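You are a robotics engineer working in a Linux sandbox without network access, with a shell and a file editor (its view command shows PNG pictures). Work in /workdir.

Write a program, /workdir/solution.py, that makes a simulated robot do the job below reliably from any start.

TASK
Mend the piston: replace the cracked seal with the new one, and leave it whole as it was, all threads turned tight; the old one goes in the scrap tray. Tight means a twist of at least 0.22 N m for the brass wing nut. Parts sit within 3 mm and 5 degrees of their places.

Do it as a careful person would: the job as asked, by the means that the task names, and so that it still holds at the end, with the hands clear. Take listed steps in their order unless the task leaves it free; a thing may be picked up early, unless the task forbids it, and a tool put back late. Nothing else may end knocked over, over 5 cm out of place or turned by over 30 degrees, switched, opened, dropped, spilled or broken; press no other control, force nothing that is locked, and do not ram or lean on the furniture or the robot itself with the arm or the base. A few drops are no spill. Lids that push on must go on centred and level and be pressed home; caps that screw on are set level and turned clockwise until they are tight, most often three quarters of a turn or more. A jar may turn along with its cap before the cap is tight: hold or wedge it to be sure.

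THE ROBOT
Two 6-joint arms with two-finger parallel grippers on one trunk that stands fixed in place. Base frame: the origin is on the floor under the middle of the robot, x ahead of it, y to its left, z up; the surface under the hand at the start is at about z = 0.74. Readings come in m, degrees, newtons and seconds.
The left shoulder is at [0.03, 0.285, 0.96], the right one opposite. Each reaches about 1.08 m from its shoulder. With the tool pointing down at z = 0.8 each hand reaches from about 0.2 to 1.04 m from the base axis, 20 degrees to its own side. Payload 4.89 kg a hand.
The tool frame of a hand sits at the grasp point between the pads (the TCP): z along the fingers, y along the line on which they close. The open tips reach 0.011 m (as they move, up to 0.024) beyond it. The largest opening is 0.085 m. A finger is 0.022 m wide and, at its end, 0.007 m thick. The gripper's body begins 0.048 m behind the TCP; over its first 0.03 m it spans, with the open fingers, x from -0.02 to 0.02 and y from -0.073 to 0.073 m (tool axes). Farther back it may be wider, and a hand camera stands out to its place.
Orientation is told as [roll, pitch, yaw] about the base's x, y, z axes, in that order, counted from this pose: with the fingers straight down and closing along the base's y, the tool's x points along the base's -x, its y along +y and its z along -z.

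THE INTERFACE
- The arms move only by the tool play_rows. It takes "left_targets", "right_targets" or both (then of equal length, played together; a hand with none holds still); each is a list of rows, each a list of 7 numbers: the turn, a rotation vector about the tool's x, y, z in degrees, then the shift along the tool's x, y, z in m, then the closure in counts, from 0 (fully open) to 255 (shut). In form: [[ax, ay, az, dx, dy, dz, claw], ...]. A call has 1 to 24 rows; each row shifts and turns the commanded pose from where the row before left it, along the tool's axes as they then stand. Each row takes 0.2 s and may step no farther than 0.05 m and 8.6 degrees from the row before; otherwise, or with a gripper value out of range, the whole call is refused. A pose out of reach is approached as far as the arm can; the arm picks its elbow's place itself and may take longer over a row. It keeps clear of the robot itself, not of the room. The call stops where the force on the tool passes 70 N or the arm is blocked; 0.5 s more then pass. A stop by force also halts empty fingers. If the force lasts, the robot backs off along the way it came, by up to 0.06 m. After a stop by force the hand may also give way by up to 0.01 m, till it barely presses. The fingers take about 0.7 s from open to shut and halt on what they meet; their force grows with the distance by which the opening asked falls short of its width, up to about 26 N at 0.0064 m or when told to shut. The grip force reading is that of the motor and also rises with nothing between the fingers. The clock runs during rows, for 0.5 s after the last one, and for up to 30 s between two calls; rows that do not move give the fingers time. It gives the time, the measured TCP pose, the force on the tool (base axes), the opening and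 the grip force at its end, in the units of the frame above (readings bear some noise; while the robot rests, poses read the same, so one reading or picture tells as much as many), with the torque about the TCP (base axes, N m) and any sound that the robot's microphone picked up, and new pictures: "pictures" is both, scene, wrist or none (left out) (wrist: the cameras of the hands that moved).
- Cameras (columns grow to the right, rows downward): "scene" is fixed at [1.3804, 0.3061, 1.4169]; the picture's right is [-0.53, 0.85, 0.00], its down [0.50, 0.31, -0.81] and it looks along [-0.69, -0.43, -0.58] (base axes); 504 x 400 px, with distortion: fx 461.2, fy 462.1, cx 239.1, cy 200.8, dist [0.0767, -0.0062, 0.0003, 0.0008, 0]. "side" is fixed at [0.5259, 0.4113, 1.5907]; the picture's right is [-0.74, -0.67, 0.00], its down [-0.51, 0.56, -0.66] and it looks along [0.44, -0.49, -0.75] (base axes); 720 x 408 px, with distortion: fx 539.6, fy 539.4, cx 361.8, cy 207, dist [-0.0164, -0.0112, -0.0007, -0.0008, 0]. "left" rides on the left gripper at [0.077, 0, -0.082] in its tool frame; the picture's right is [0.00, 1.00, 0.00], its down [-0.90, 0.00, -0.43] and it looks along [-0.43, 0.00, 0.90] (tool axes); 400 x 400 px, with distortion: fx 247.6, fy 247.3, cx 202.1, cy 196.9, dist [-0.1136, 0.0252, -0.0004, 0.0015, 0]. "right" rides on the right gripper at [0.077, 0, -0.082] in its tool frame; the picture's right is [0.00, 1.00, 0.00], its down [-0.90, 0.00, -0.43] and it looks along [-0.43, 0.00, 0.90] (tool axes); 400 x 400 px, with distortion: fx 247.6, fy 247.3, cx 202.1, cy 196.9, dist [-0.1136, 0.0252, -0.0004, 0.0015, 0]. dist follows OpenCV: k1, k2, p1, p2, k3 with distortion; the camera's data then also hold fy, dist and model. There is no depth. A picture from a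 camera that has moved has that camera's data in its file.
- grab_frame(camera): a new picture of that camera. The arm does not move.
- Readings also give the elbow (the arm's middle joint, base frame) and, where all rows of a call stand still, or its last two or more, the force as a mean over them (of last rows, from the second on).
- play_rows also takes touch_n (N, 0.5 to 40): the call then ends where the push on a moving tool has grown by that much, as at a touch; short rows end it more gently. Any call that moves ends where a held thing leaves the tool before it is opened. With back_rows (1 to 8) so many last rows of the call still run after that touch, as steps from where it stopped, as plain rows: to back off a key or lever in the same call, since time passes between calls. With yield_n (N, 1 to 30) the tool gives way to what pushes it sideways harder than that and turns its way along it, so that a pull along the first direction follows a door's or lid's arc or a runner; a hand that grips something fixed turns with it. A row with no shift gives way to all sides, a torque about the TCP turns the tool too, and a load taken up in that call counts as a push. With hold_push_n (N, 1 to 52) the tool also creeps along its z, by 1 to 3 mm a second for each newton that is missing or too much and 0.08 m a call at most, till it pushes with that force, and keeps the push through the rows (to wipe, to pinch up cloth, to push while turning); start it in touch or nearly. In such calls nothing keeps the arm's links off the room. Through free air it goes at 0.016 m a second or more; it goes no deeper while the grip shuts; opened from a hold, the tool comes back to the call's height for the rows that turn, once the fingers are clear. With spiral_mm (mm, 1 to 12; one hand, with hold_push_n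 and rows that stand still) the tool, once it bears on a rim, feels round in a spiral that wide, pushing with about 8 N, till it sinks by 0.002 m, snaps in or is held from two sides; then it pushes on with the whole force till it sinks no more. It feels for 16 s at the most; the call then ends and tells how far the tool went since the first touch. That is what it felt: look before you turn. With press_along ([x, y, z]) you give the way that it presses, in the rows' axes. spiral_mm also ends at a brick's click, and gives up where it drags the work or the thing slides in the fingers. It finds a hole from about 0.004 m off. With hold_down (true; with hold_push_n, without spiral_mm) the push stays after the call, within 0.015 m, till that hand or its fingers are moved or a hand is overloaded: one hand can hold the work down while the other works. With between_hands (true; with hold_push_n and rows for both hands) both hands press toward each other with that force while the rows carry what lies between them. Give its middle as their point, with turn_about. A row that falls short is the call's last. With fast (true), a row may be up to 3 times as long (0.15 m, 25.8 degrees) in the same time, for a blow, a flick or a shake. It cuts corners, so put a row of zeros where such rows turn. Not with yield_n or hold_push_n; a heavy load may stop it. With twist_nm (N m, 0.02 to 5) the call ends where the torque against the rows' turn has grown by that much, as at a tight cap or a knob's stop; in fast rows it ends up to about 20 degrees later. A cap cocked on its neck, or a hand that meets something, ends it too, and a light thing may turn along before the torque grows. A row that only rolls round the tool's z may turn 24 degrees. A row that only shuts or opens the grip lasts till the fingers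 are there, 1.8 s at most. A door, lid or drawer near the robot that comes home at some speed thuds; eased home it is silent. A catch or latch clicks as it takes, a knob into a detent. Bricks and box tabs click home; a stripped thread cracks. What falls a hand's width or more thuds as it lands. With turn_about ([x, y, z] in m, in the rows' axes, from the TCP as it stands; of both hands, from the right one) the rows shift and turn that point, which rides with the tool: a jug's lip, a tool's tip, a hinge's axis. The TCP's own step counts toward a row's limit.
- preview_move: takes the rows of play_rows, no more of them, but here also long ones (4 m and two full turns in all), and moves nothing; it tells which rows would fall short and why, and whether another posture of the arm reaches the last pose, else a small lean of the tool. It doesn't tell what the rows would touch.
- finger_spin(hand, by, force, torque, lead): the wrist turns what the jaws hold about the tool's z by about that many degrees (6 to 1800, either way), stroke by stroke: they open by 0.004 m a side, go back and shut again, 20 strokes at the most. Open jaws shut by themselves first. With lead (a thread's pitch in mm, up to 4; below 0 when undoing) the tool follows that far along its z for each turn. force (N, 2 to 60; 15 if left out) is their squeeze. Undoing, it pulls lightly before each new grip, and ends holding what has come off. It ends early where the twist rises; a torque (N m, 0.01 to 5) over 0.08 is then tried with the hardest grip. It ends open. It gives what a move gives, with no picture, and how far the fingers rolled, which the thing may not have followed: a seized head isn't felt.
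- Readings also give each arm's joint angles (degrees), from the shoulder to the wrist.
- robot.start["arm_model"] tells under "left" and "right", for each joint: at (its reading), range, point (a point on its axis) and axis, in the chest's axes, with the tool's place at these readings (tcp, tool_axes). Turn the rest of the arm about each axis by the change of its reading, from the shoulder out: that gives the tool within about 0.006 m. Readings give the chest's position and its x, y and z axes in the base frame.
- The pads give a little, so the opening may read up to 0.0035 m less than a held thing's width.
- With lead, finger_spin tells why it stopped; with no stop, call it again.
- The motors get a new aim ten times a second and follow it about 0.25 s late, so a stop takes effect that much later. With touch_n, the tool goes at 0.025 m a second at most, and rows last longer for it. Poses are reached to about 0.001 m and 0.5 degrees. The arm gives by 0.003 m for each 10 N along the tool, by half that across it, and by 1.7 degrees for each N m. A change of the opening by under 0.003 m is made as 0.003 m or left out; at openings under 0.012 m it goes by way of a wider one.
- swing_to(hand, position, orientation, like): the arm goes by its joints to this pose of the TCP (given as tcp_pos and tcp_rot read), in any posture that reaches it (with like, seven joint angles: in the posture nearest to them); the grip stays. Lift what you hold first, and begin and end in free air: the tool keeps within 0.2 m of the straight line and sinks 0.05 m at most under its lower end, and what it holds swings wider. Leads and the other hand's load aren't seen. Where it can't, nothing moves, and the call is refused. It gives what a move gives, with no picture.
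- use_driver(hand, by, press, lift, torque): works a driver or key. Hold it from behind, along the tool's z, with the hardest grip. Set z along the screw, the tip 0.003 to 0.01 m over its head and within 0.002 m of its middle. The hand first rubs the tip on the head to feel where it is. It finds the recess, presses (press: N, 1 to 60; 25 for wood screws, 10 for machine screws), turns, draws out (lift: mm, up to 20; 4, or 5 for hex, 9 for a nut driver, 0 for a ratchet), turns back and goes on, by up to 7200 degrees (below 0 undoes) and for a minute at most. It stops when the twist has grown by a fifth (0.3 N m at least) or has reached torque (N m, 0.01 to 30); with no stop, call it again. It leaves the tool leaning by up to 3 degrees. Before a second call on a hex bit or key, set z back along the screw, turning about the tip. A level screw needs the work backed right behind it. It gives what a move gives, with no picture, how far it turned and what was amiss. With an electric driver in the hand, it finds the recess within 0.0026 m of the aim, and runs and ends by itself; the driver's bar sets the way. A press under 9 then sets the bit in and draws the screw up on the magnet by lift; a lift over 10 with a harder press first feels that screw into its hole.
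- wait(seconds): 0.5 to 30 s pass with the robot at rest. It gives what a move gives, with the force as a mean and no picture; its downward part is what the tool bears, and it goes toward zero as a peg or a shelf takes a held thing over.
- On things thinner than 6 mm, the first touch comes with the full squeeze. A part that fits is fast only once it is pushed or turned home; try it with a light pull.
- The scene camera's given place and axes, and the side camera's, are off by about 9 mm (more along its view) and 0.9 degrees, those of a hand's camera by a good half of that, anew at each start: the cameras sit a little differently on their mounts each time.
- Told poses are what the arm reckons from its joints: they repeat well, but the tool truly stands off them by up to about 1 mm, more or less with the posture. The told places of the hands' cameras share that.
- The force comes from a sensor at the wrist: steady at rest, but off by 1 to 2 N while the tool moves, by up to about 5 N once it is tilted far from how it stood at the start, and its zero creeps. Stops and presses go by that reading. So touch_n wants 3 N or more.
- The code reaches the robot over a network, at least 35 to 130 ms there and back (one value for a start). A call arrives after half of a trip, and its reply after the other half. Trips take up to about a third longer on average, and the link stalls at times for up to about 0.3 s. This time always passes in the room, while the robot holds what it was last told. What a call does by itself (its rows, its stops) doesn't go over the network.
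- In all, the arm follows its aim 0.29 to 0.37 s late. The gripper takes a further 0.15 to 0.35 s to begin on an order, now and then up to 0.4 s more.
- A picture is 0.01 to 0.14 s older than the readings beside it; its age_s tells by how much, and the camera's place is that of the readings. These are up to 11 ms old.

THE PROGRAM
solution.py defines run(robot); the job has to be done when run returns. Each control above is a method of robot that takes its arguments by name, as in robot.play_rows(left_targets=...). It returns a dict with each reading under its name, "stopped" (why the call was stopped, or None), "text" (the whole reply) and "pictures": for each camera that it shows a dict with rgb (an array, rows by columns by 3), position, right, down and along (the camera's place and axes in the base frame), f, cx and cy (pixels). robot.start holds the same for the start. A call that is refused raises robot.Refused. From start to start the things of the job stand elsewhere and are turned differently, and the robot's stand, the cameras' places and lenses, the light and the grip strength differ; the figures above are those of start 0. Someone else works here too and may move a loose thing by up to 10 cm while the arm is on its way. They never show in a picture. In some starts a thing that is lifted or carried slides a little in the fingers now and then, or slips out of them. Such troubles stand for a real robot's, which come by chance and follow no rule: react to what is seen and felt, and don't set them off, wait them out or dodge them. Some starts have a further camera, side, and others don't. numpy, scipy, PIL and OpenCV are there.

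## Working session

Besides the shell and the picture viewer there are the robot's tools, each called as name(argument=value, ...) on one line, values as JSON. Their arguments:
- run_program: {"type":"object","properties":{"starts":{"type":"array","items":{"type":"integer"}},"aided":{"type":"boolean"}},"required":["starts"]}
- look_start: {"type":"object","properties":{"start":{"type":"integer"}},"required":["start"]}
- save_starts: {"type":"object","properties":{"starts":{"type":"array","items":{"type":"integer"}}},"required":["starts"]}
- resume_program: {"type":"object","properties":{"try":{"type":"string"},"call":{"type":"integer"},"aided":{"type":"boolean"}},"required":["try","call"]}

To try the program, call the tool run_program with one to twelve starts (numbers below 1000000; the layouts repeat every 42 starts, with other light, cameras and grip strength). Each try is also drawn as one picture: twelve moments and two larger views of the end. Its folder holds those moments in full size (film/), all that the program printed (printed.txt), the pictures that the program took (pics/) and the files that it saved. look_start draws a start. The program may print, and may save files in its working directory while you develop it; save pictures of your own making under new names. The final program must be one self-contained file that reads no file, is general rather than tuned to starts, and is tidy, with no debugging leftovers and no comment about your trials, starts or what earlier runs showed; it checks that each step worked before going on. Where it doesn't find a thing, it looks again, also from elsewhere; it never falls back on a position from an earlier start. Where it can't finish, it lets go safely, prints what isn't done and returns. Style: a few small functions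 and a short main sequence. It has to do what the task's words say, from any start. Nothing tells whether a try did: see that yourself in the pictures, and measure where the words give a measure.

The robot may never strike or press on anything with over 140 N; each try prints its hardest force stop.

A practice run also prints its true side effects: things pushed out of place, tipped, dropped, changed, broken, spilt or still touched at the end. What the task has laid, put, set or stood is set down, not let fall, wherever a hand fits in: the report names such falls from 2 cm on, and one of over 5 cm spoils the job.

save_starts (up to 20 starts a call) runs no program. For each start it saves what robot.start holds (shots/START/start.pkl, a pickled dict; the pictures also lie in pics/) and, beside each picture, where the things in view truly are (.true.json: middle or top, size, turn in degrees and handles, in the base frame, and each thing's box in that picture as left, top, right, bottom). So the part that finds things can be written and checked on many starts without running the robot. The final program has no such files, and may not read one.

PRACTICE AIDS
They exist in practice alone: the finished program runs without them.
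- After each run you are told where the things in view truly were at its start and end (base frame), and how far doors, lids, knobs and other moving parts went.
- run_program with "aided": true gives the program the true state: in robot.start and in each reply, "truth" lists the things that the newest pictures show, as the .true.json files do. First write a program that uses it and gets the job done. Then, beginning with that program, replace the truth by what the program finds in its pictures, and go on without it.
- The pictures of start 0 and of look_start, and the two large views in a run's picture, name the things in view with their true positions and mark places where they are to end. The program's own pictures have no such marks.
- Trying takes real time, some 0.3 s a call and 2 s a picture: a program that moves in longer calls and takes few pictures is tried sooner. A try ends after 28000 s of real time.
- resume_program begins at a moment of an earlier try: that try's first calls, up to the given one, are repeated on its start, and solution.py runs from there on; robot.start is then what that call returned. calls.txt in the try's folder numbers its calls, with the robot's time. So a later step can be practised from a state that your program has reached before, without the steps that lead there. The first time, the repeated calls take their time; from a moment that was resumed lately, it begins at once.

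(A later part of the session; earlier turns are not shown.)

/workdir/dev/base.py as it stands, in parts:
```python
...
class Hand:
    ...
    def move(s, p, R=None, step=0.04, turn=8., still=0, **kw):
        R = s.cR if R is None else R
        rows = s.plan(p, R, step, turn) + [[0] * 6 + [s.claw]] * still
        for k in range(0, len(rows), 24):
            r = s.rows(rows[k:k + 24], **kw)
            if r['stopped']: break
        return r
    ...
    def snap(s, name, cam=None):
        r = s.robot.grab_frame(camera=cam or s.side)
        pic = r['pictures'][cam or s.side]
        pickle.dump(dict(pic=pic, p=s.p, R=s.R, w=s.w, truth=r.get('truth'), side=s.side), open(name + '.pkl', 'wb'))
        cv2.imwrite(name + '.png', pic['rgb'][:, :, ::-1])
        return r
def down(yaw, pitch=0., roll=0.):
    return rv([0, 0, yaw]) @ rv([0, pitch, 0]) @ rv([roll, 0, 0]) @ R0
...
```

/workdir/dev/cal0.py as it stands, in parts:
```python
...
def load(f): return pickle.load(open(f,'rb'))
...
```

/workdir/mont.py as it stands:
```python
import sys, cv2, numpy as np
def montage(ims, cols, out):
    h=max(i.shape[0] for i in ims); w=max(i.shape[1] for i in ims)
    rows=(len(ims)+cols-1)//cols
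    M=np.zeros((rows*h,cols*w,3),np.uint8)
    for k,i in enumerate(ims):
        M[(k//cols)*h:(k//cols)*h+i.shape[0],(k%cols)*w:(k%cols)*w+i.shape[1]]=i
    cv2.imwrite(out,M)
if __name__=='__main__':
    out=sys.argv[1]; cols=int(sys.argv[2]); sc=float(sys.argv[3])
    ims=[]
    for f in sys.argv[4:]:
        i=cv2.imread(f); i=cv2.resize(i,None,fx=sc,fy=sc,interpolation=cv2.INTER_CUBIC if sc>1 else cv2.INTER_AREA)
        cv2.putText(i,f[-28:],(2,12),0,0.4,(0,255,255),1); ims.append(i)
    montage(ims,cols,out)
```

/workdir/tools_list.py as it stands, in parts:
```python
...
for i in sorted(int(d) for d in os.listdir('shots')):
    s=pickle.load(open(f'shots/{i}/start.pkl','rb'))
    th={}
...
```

View /workdir/v/f.png

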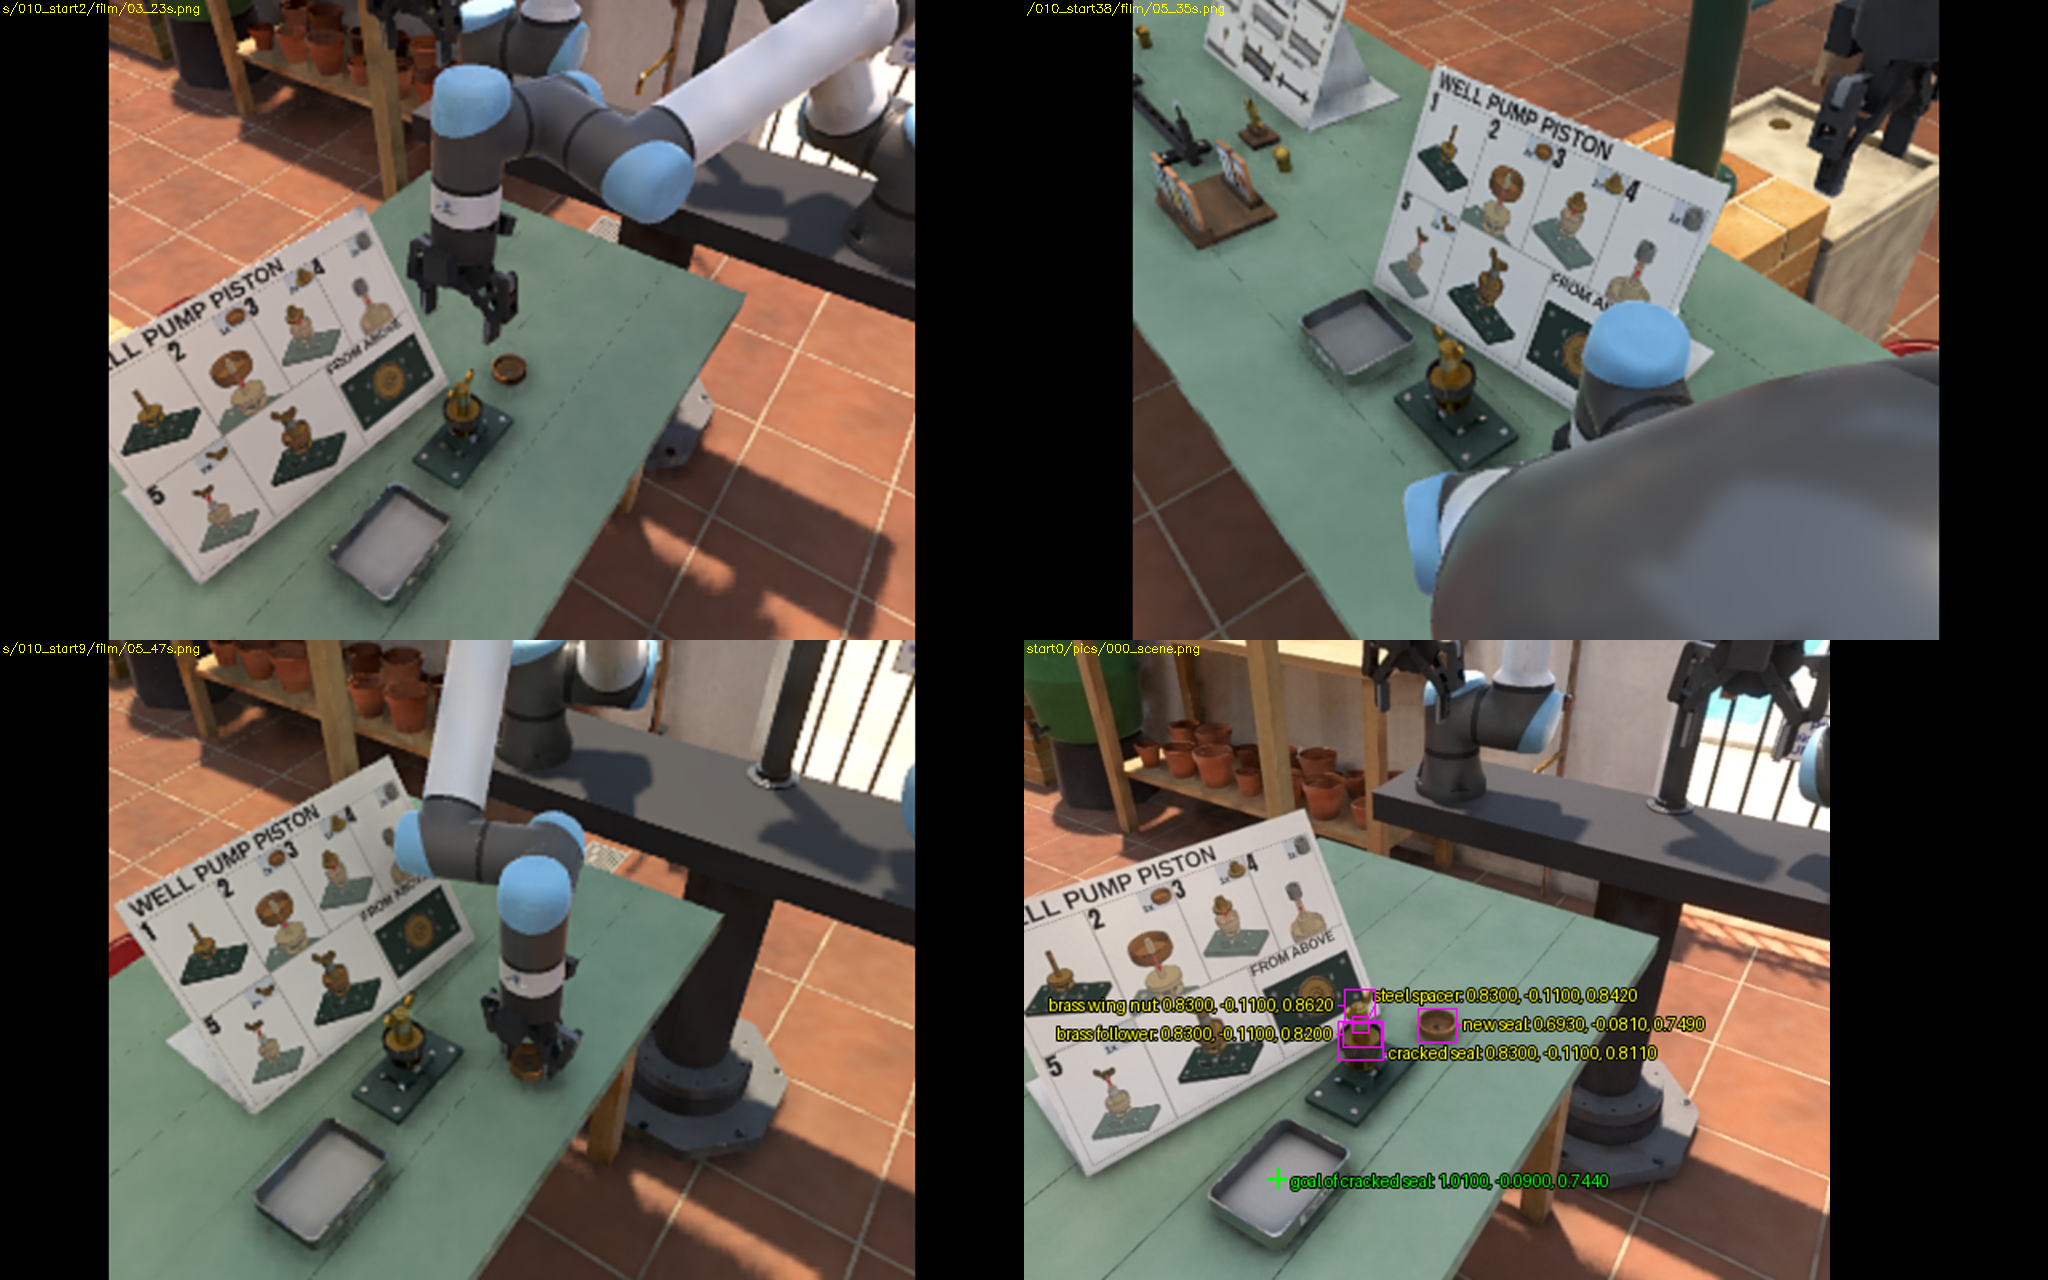

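```bash
cd /workdir && python3 - <<'E'
import pickle,numpy as np,cv2
from mont import montage
ims=[];info=[]
for i in range(48):
    s=pickle.load(open(f'shots/{i}/start.pkl','rb'))
    for c in ('scene','side'):
        if c in s['pictures']:
            p=s['pictures'][c]
            if p['along'][1]<-0.45 and p['along'][0]>-0.3:
                im=p['rgb'][:,:,::-1].copy(); im=cv2.resize(im,(int(im.shape[1]*300/im.shape[0]),300)); cv2.putText(im,f'{i} {c}',(2,14),0,0.5,(0,255,255),1); ims.append(im[:,:500]); info.append((i,c))
print(len(ims),info)
montage(ims[:16],4,'v/side.png')
E
```

```text
2 [(0, 'side'), (38, 'scene')]
```

View /workdir/v/side.png

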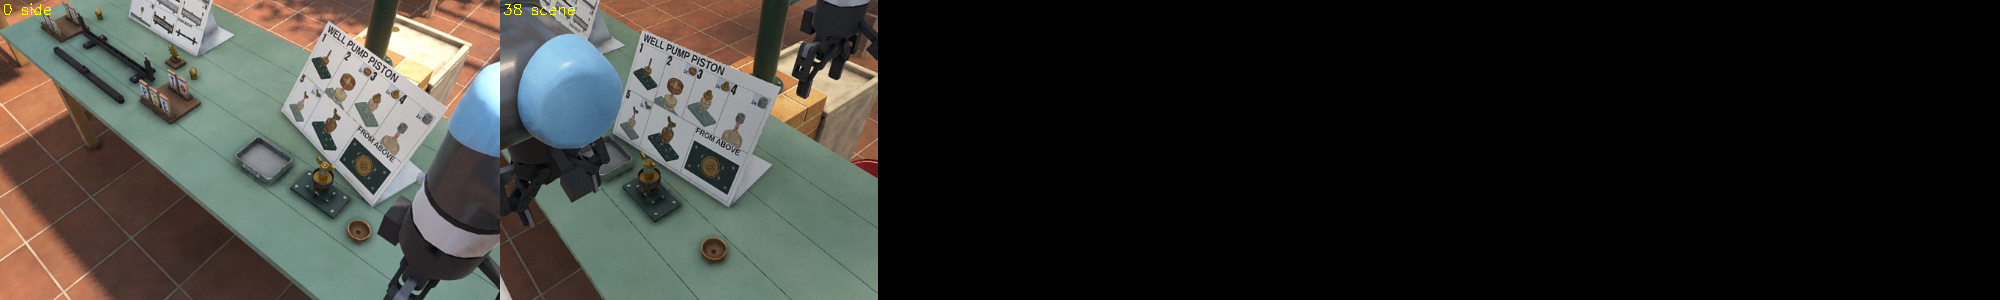

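```bash
cd /workdir && cat > dev/e8.py <<'E'
def run(robot):
    L, Rr = Hand(robot, 'left'), Hand(robot, 'right')
    L.move([0.6, 0.3, 1.2], down(60)); L.move([0.6, 0.3, 1.2], down(60, 65)); L.snap('a')
    r = Rr.move([0.38, -0.45, 1.15], down(0)); open('log.txt', 'w').write(r['text']); L.snap('b')
    print(r['stopped'], r['right_tcp_pos'], r['right_elbow'], r['right_joint angles'], [l for l in r['text'].split('\n') if 'lean' in l or 'press' in l])
    L.move([0.6, 0.3, 1.2], down(90, 65)); L.snap('c')
E
cat dev/base.py dev/e8.py > solution.py
```

```text
(no output)
```

run_program(starts=[2,13,38,9], aided=true)

```text
start 2: the program ran to its end; ended at 8 s after 7 calls; force stops 0; side effects: none; picture: runs/011_start2/film.png
truly, at the start (base frame, m): new seal middle [0.636, 0.022, 0.749], turned -148.0 degrees; brass follower middle [0.78, 0.04, 0.82], turned -180.0 degrees; steel spacer middle [0.78, 0.04, 0.842], turned -180.0 degrees; brass wing nut middle [0.78, 0.04, 0.862], turned -180.0 degrees; cracked seal middle [0.78, 0.04, 0.811], turned 180.0 degrees; scrap top [0.96, 0.06, 0.744], turned 180.0 degrees
truly, at the end (base frame, m): new seal middle [0.636, 0.022, 0.749], turned -148.0 degrees; brass follower middle [0.78, 0.04, 0.82], turned -180.0 degrees; steel spacer middle [0.78, 0.04, 0.842], turned -180.0 degrees; brass wing nut middle [0.78, 0.04, 0.862], turned -180.0 degrees; cracked seal middle [0.78, 0.04, 0.811], turned 180.0 degrees; scrap top [0.96, 0.06, 0.744], turned 180.0 degrees
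stopped in row 3 (right hand): the arm was blocked (forearm on something outside); the commanded pose is now the measured one [0.5038, -0.2285, 1.144] [0.031, -0.4171, 1.3839] [7.2, -3.8, 0.0, 93.5, 89.8, 89.9, 7.3] ['the right forearm leant on something, up to 48 N']

start 13: the program ran to its end; ended at 8 s after 7 calls; force stops 0; side effects: none; picture: runs/011_start13/film.png
truly, at the start (base frame, m): new seal middle [0.612, -0.011, 0.749], turned -123.0 degrees; brass follower middle [0.78, -0.06, 0.82], turned 180.0 degrees; steel spacer middle [0.78, -0.06, 0.842], turned 180.0 degrees; brass wing nut middle [0.78, -0.06, 0.862], turned 180.0 degrees; cracked seal middle [0.78, -0.06, 0.811], turned 180.0 degrees; scrap top [0.96, -0.04, 0.744], turned 180.0 degrees; piston leaflet middle [0.704, -0.318, 0.873], turned -179.0 degrees
truly, at the end (base frame, m): new seal middle [0.612, -0.011, 0.749], turned -123.0 degrees; brass follower middle [0.78, -0.06, 0.82], turned 180.0 degrees; steel spacer middle [0.78, -0.06, 0.842], turned 180.0 degrees; brass wing nut middle [0.78, -0.06, 0.862], turned 180.0 degrees; cracked seal middle [0.78, -0.06, 0.811], turned 180.0 degrees; scrap top [0.96, -0.04, 0.744], turned 180.0 degrees; piston leaflet middle [0.704, -0.318, 0.873], turned -179.0 degrees
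stopped in row 6 (right hand): the arm was blocked (forearm on something outside); the commanded pose is now the measured one [0.4702, -0.3858, 1.1408] [-0.0401, -0.387, 1.372] [-14.5, -14.3, 0.0, 102.8, 88.9, 89.6, -14.6] ['the right forearm leant on something, up to 34 N']

start 38: the program ran to its end; ended at 9 s after 7 calls; force stops 0; side effects: none; picture: runs/011_start38/film.png
truly, at the start (base frame, m): new seal middle [0.568, 0.027, 0.749], turned 54.0 degrees; brass follower middle [0.78, 0.04, 0.82], turned 180.0 degrees; steel spacer middle [0.78, 0.04, 0.842], turned 180.0 degrees; brass wing nut middle [0.78, 0.04, 0.862], turned 180.0 degrees; cracked seal middle [0.78, 0.04, 0.811], turned 180.0 degrees; scrap top [0.96, 0.06, 0.744], turned 180.0 degrees; piston leaflet middle [0.856, -0.144, 0.873], turned -171.0 degrees
truly, at the end (base frame, m): new seal middle [0.568, 0.027, 0.749], turned 54.0 degrees; brass follower middle [0.78, 0.04, 0.82], turned 180.0 degrees; steel spacer middle [0.78, 0.04, 0.842], turned 180.0 degrees; brass wing nut middle [0.78, 0.04, 0.862], turned 180.0 degrees; cracked seal middle [0.78, 0.04, 0.811], turned 180.0 degrees; scrap top [0.96, 0.06, 0.744], turned 180.0 degrees; piston leaflet middle [0.856, -0.144, 0.873], turned -171.0 degrees
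stopped in row 4 (right hand): the arm was blocked (forearm on something outside); the commanded pose is now the measured one [0.5384, -0.2338, 1.0889] [0.0659, -0.412, 1.3848] [6.1, 0.9, 0.0, 97.0, 98.1, 89.9, 6.1] ['the right forearm leant on something, up to 60 N']

start 9: the program ran to its end; ended at 9 s after 7 calls; force stops 0; side effects: none; picture: runs/011_start9/film.png
truly, at the start (base frame, m): new seal middle [0.682, -0.036, 0.749], turned 154.0 degrees; brass follower middle [0.78, -0.16, 0.82], turned 180.0 degrees; steel spacer middle [0.78, -0.16, 0.842], turned 180.0 degrees; brass wing nut middle [0.78, -0.16, 0.862], turned 180.0 degrees; cracked seal middle [0.78, -0.16, 0.811], turned 180.0 degrees; scrap top [0.96, -0.14, 0.744], turned 180.0 degrees; piston leaflet middle [0.719, -0.355, 0.873], turned 174.0 degrees
truly, at the end (base frame, m): new seal middle [0.682, -0.036, 0.749], turned 154.0 degrees; brass follower middle [0.78, -0.16, 0.82], turned 180.0 degrees; steel spacer middle [0.78, -0.16, 0.842], turned 180.0 degrees; brass wing nut middle [0.78, -0.16, 0.862], turned 180.0 degrees; cracked seal middle [0.78, -0.16, 0.811], turned 180.0 degrees; scrap top [0.96, -0.14, 0.744], turned 180.0 degrees
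None [0.3801, -0.4493, 1.1503] [-0.107, -0.3159, 1.3372] [-30.0, -27.6, 0.0, 109.5, 82.0, 89.8, -30.0] []
```

```bash
cd /workdir && python3 mont.py v/f.png 4 1.2 $(for s in 2 13 38 9; do echo runs/011_start$s/b.png; done) $(for s in 2 13 38 9; do echo runs/011_start$s/c.png; done); cat runs/011_start9/log.txt
```

```text
time_s: 7.2
left_tcp_pos: [0.6, 0.3003, 1.2]
left_tcp_rot: [-0.4, 65.1, 59.6]
left_ft_force: [-0.2, -0.4, 1.5]
left_moment: [0.27, -0.06, -0.04]
left_gripper_width: 0.0851
left_finger_force: 0.0
left_joint angles: [-18.0, 27.7, 0.0, 54.9, 24.6, 52.6, 20.6]
left_elbow: [0.25, 0.475, 1.3361]
right_tcp_pos: [0.3801, -0.4493, 1.1503]
right_tcp_rot: [0.1, -0.2, 0.0]
right_ft_force: [-0.1, 0.4, -0.2]
right_moment: [-0.03, 0.01, -0.02]
right_gripper_width: 0.0851
right_finger_force: 0.1
right_joint angles: [-30.0, -27.6, 0.0, 109.5, 82.0, 89.8, -30.0]
right_elbow: [-0.107, -0.3159, 1.3372]
right joints allow a turn about the tool's z of: [200.0, -140.0]
chest position: [-0.0001, 0.0001, 0.9599]
chest axes: [[1.0, -0.0001, 0.0001], [0.0001, 1.0, 0.0], [-0.0001, 0.0, 1.0]]
```

View /workdir/v/f.png

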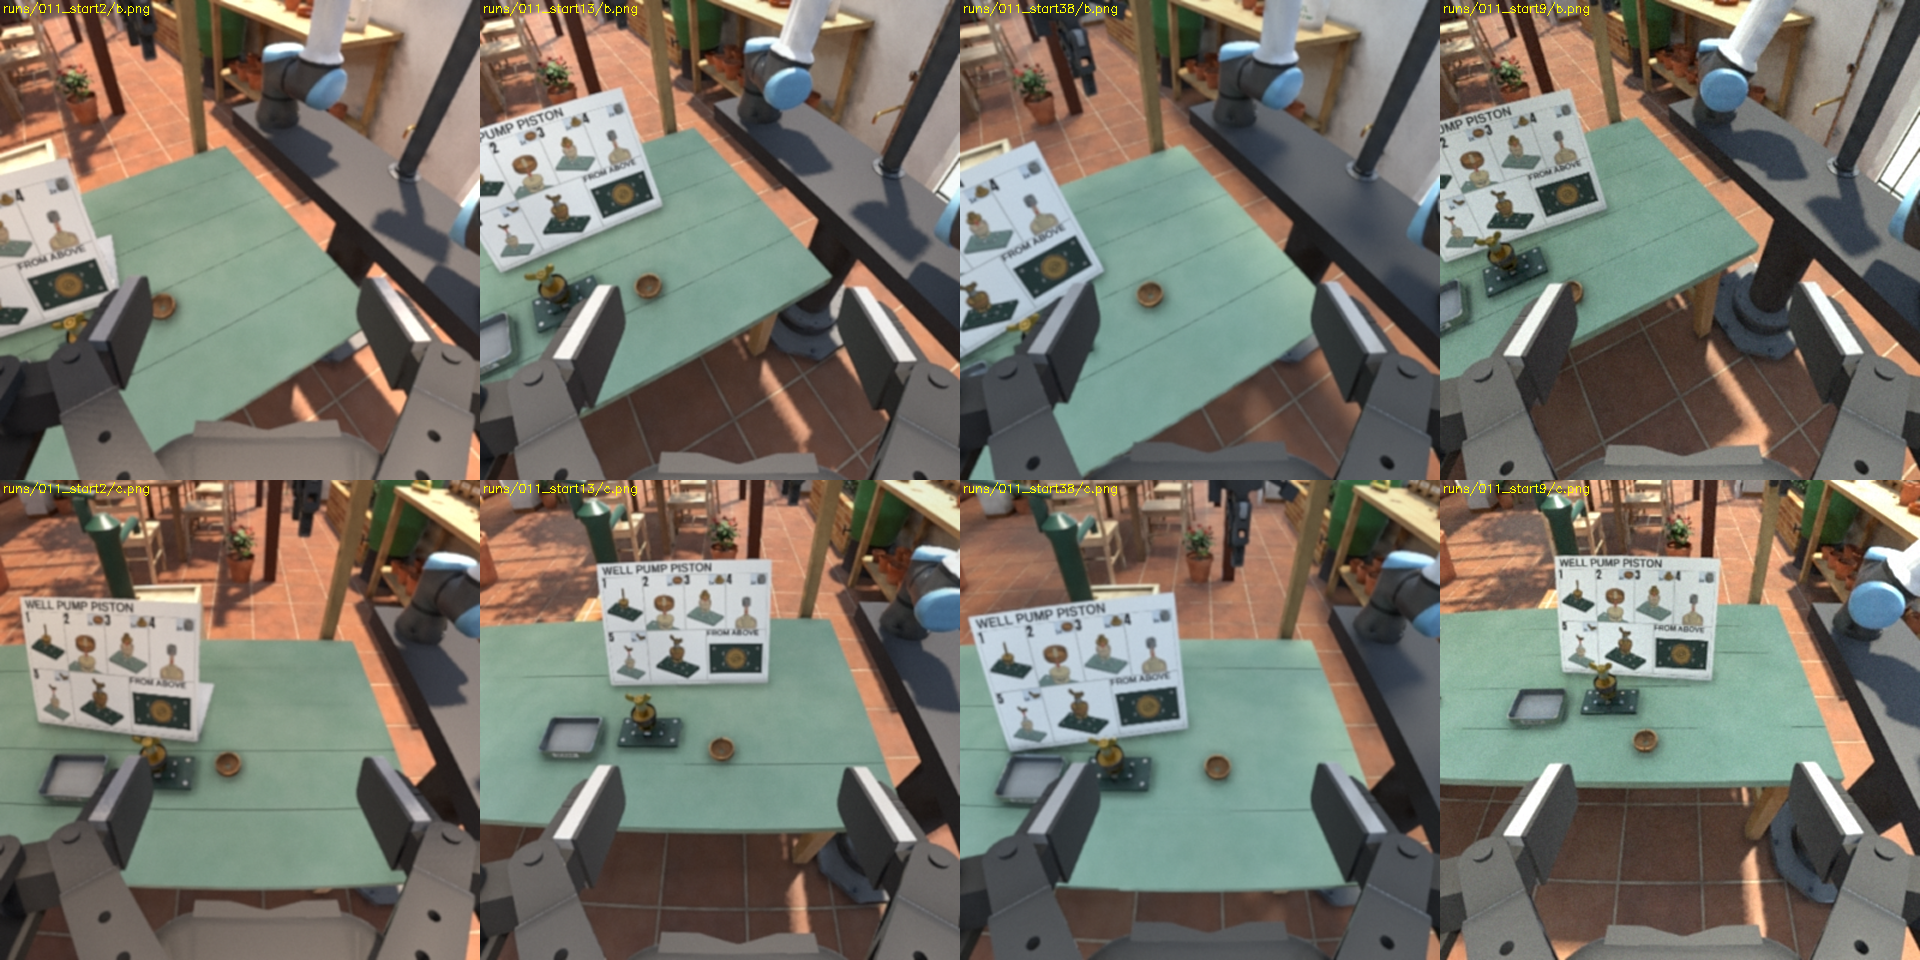

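```bash
cd /workdir && grep -h -o "stop=stopped.*" runs/*/printed.txt | sed 's/row [0-9]*/row N/' | sort | uniq -c | sort -rn | head; grep -h "tight\|turn1\|pull\|press\|back\|still" runs/009_start4/printed.txt | cut -c1-200 | head -40; python3 - <<'E'
import json,glob
for t in json.load(open('shots/4/pics/000_scene.true.json'))['things']: print(t)
E
```

```text
      6 stop=stopped in row N (left hand): the force on the tool changed by as much as was asked; the commanded pose now lies on the row's line, as far along as the tool got ["stopped in row 5 (left hand): the force on the tool changed by as much as was asked; the commanded pose now lies on the row's line, as far along as the tool got"]
      5 stop=stopped in row N (right hand): the force on the tool changed by as much as was asked; the commanded pose now lies on the row's line, as far along as the tool got ["stopped in row 5 (right hand): the force on the tool changed by as much as was asked; the commanded pose now lies on the row's line, as far along as the tool got"]
      2 stop=stopped in row N (left hand): the held thing left the tool; the commanded pose is now the measured one ['stopped in row 4 (left hand): the held thing left the tool; the commanded pose is now the measured one']
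      2 stop=stopped in row N (left hand): the force on the tool changed by as much as was asked; the commanded pose now lies on the row's line, as far along as the tool got ['the right forearm leant on something, up to 5 N', 'stops so far: 1', "stopped in row 5 (left hand): the force on the tool changed by as much as was asked; the commanded pose now lies on the row's line, as far along as the tool got"]
      2 stop=stopped in row N (left hand): the force on the tool changed by as much as was asked; the commanded pose now lies on the row's line, as far along as the tool got ['the right forearm leant on something, up to 11 N', 'stops so far: 1', "stopped in row 5 (left hand): the force on the tool changed by as much as was asked; the commanded pose now lies on the row's line, as far along as the tool got"]
      2 stop=stopped in row N (left hand): the force on the tool changed by as much as was asked; the commanded pose now lies on the row's line, as far along as the tool got ['stops so far: 1', "stopped in row 5 (left hand): the force on the tool changed by as much as was asked; the commanded pose now lies on the row's line, as far along as the tool got"]
      2 stop=stopped in row N (left hand): the force on the tool changed by as much as was asked; the commanded pose now lies on the row's line, as far along as the tool got ['hardest press of base, trunk or arm so far: 31 N', 'stops so far: 1', "stopped in row 5 (left hand): the force on the tool changed by as much as was asked; the commanded pose now lies on the row's line, as far along as the tool got"]
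      2 stop=stopped in row N (left hand): the force on the tool changed by as much as was asked; the commanded pose now lies on the row's line, as far along as the tool got ["stopped in row 7 (left hand): the force on the tool changed by as much as was asked; the commanded pose now lies on the row's line, as far along as the tool got"]
      2 stop=stopped in row N (left hand): the force on the tool changed by as much as was asked; the commanded pose now lies on the row's line, as far along as the tool got ["stopped in row 3 (left hand): the force on the tool changed by as much as was asked; the commanded pose now lies on the row's line, as far along as the tool got"]
      1 stop=stopped in row N (left hand): the torque grew by the amount asked; the commanded pose is now the measured one ['stopped in row 4 (left hand): the torque grew by the amount asked; the commanded pose is now the measured one']
press      t=234.2 p=[ 0.7799 -0.0101  0.8833] e=[0.  0.  1.5] rpy=[-0.2 -0.1 90.1] F=[0.3 0.  2.8] M=[0.01 0.02 0.02] w=0.0195 ff=42.6 q7=111.8 stop=None 
pull       t=239.9 p=[ 0.7799 -0.0099  0.8825] e=[-0.   0.2 -2.6] rpy=[  0.1  -0.1 -90. ] F=[ 0.  -0.1 -6.7] M=[ 0.01 -0.12 -0.01] w=0.0192 ff=42.5 q7=-68.4 stop=None 
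back       t=241.2 p=[ 0.7799 -0.0099  0.8825] e=[-0.   0.2 -0.1] rpy=[  0.2  -0.1 -90. ] F=[-0.9  0.2 -0.9] M=[ 0.04 -0.04  0.  ] w=0.0192 ff=41.8 q7=-68.3 stop=None 
turn1      t=255.8 p=[ 0.7797 -0.0103  0.8808] e=[-0.2 -0.2 -0.3] rpy=[ -0.1  -0.1 -89.7] F=[ 0.  -0.5  0. ] M=[0.03 0.05 0.06] w=0.0183 ff=41.6 q7=-68.0 stop=None 
turn10     t=328.1 p=[ 0.7799 -0.01    0.8757] e=[-0.   0.1  1.4] rpy=[  0.    0.1 -90.1] F=[-4.   1.8  1.2] M=[-0.03 -0.04  0.07] w=0.0183 ff=41.6 q7=-68.4 stop=None 
turn11     t=334.8 p=[ 0.7798 -0.0104  0.8756] e=[0. 0. 0.] rpy=[-0.2  0.1 71.9] F=[0.  0.3 0.9] M=[-0.01  0.06 -0.12] w=0.0183 ff=41.7 q7=93.6 stop=stopped in row 4 (left hand): the torque grew by th
still      t=336.3 p=[ 0.7798 -0.0104  0.8756] e=[0. 0. 0.] rpy=[-0.2  0.1 72.4] F=[ 0.4 -0.1  0.3] M=[ 0.01  0.06 -0.05] w=0.0183 ff=41.9 q7=94.1 stop=None 
tight      t=337.2 p=[ 0.7798 -0.0104  0.8756] e=[0. 0. 0.] rpy=[-0.2  0.1 70.7] F=[0.4 0.  0.3] M=[0.   0.06 0.15] w=0.0183 ff=42.0 q7=92.4 stop=None 
tight      t=338.2 p=[ 0.7798 -0.0104  0.8756] e=[0. 0. 0.] rpy=[-0.2  0.1 68.8] F=[ 1.  -0.5  0.2] M=[0.03 0.07 0.18] w=0.0183 ff=41.8 q7=90.4 stop=None 
tight      t=339.1 p=[ 0.7798 -0.0104  0.8756] e=[0. 0. 0.] rpy=[-0.1  0.1 66.7] F=[-0.3  0.   0.5] M=[0.02 0.01 0.19] w=0.0183 ff=41.4 q7=88.4 stop=None 
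tight      t=340.1 p=[ 0.7798 -0.0104  0.8756] e=[0. 0. 0.] rpy=[-0.1  0.1 64.9] F=[ 0.3 -0.1  0.1] M=[0.01 0.04 0.2 ] w=0.0183 ff=41.8 q7=86.6 stop=None 
tight      t=341.0 p=[ 0.7798 -0.0103  0.8756] e=[0.  0.1 0. ] rpy=[-0.1  0.1 63. ] F=[-0.4  0.3  0.5] M=[-0.02  0.02  0.24] w=0.0183 ff=42.3 q7=84.7 stop=None 
tight      t=342.0 p=[ 0.7798 -0.0103  0.8756] e=[0.  0.1 0. ] rpy=[-0.1  0.2 60.8] F=[0.  0.3 0.8] M=[-0.01  0.07  0.26] w=0.0183 ff=41.8 q7=82.5 stop=None 
tight      t=342.9 p=[ 0.7798 -0.0103  0.8756] e=[0.  0.1 0. ] rpy=[-0.1  0.2 59.1] F=[ 0.3 -0.1  0.6] M=[0.01 0.04 0.32] w=0.0183 ff=41.5 q7=80.7 stop=None 
tight      t=343.9 p=[ 0.7799 -0.0103  0.8756] e=[0.1 0.1 0. ] rpy=[-0.1  0.2 57. ] F=[ 0.2 -0.1  0.5] M=[0.02 0.01 0.32] w=0.0183 ff=42.1 q7=78.6 stop=None 
tight      t=344.9 p=[ 0.7799 -0.0102  0.8756] e=[0.1 0.2 0. ] rpy=[-0.1  0.2 55. ] F=[ 0.  -0.1  0.3] M=[ 0.01 -0.01  0.39] w=0.0183 ff=41.6 q7=76.6 stop=None 
tight      t=345.8 p=[ 0.7799 -0.0102  0.8756] e=[0.1 0.2 0. ] rpy=[-0.1  0.2 53.1] F=[ 0.  -0.1  0.3] M=[0.   0.   0.42] w=0.0183 ff=42.0 q7=74.7 stop=None 
tight      t=346.8 p=[ 0.7799 -0.0102  0.8756] e=[0.1 0.2 0. ] rpy=[-0.1  0.2 51.3] F=[-0.1  0.1  0.6] M=[0.05 0.07 0.46] w=0.0189 ff=41.9 q7=72.9 stop=None 
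tight      t=347.7 p=[ 0.78   -0.0101  0.8756] e=[0.2 0.3 0. ] rpy=[-0.1  0.2 49.5] F=[ 0.1 -0.1 -0.2] M=[-0.05 -0.07  0.47] w=0.0189 ff=41.8 q7=71.1 stop=None 
tight      t=348.7 p=[ 0.78   -0.0101  0.8755] e=[ 0.2  0.3 -0.1] rpy=[-0.1  0.2 47. ] F=[ 0.3 -0.2  0.1] M=[0.01 0.02 0.41] w=0.0189 ff=41.9 q7=68.6 stop=None 
tight      t=349.6 p=[ 0.78   -0.0101  0.8755] e=[ 0.2  0.3 -0.1] rpy=[ 0.   0.2 45.1] F=[ 0.  -0.3  0.6] M=[0.06 0.04 0.4 ] w=0.0192 ff=41.5 q7=66.7 stop=None 
{'name': 'new seal', 'centre': [0.808, 0.087, 0.749], 'size': [0.054, 0.054, 0.018], 'yaw': 16.0, 'tilt': 0, 'foot_top_z': [0.74, 0.758], 'box': [166, 240, 193, 266]}
{'name': 'brass follower', 'centre': [0.78, -0.01, 0.82], 'size': [0.046, 0.046, 0.028], 'yaw': 180.0, 'tilt': 0, 'foot_top_z': [0.806, 0.834], 'box': [217, 222, 240, 240]}
{'name': 'steel spacer', 'centre': [0.78, -0.01, 0.842], 'size': [0.021, 0.021, 0.016], 'yaw': 180.0, 'tilt': 0, 'foot_top_z': [0.834, 0.85], 'box': [223, 221, 233, 229]}
{'name': 'brass wing nut', 'centre': [0.78, -0.01, 0.862], 'size': [0.052, 0.02, 0.025], 'yaw': 180.0, 'tilt': 0, 'foot_top_z': [0.85, 0.875], 'box': [222, 202, 233, 226]}
{'name': 'cracked seal', 'centre': [0.78, -0.01, 0.811], 'size': [0.054, 0.054, 0.018], 'yaw': 180.0, 'tilt': 0, 'foot_top_z': [0.802, 0.82], 'box': [214, 219, 242, 245]}
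{'name': 'scrap', 'top': [0.96, 0.01, 0.744], 'size': [0.124, 0.094], 'yaw': 180.0}
{'name': 'piston leaflet', 'centre': [0.91, -0.29, 0.873], 'size': [0.42, 0.193, 0.265], 'yaw': -174.0, 'tilt': 0, 'foot_top_z': [0.74, 1.005], 'box': [246, 19, 434, 257]}
```

```bash
cd /workdir && cat > dev/col.py <<'E'
import sys; sys.path.insert(0,'.')
import pickle, numpy as np, cv2
from mont import montage
def feats(rgb):
    rgb=cv2.GaussianBlur(rgb.astype(np.float32),(0,0),0.7)
    r,g,b=rgb.transpose(2,0,1)
    green=(g>1.08*r)&(g>b)&(g>40)
    T=np.median(rgb[green],0)
    r,g,b=(rgb/T).transpose(2,0,1)
    m=(r+g+b)/3+0.1
    return (r-g)/m,(g-b)/m,g,T
if __name__=='__main__':
    F=['runs/006_start2/follower_put2','runs/006_start2/seal_on2','runs/008_start4/eal_find','runs/008_start13/wer_find','runs/010_start9/cal2','runs/010_start22/over','runs/010_start1/over']
    ims=[[],[],[],[]]
    for f in F:
        rgb=pickle.load(open(f+'.pkl','rb'))['pic']['rgb']
        w,y,l,T=feats(rgb); print(f,T)
        c=lambda a,lo,hi:cv2.applyColorMap((np.clip((a-lo)/(hi-lo),0,1)*255).astype(np.uint8),cv2.COLORMAP_TURBO)
        for k,i in enumerate([rgb[:,:,::-1],c(w,-0.1,0.7),c(y,-0.4,0.6),c(l,0,1.5)]): ims[k].append(cv2.resize(i,(280,280)))
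    montage(sum(ims,[]),len(F),'v/col.png')
E
python3 dev/col.py
```

```text
runs/006_start2/follower_put2 [125.28339 149.80917 132.32626]
runs/006_start2/seal_on2 [126.19223 149.33061 129.21619]
runs/008_start4/eal_find [138.9945 171.7792 158.0575]Traceback (most recent call last):
  File "/workdir/dev/col.py", line 16, in <module>
    rgb=pickle.load(open(f+'.pkl','rb'))['pic']['rgb']
                    ~~~~^^^^^^^^^^^^^^^
FileNotFoundError: [Errno 2] No such file or directory: 'runs/008_start13/wer_find.pkl'
```

View /workdir/v/col.png

```text
The path /workdir/v/col.png does not exist. Please provide a valid path.
```

```bash
cd /workdir && ls runs/008_start13 runs/008_start10 runs/008_start6 runs/005_start2 runs/007_start2| grep pkl | tr '\n' ' '; sed -i "s#runs/008_start13/wer_find#runs/008_start4/wer_find#" dev/col.py; python3 dev/col.py
```

```text
grip.pkl r0.pkl r1.pkl t0.pkl t1.pkl t10.pkl t11.pkl t2.pkl t3.pkl t4.pkl t5.pkl t6.pkl t7.pkl t8.pkl t9.pkl lost.pkl cer_put.pkl eal_find.pkl lost.pkl nut_put.pkl tray.pkl tray2.pkl wer_put.pkl lost.pkl runs/006_start2/follower_put2 [125.28339 149.80917 132.32626]
runs/006_start2/seal_on2 [126.19223 149.33061 129.21619]
runs/008_start4/eal_find [138.9945 171.7792 158.0575]
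runs/008_start4/wer_find [135.304   166.98418 154.76819]
runs/010_start9/cal2 [ 88.18451 106.95792  92.71807]
runs/010_start22/over [144.89438 184.03029 178.84467]
runs/010_start1/over [141.80081 164.04797 136.29723]
```

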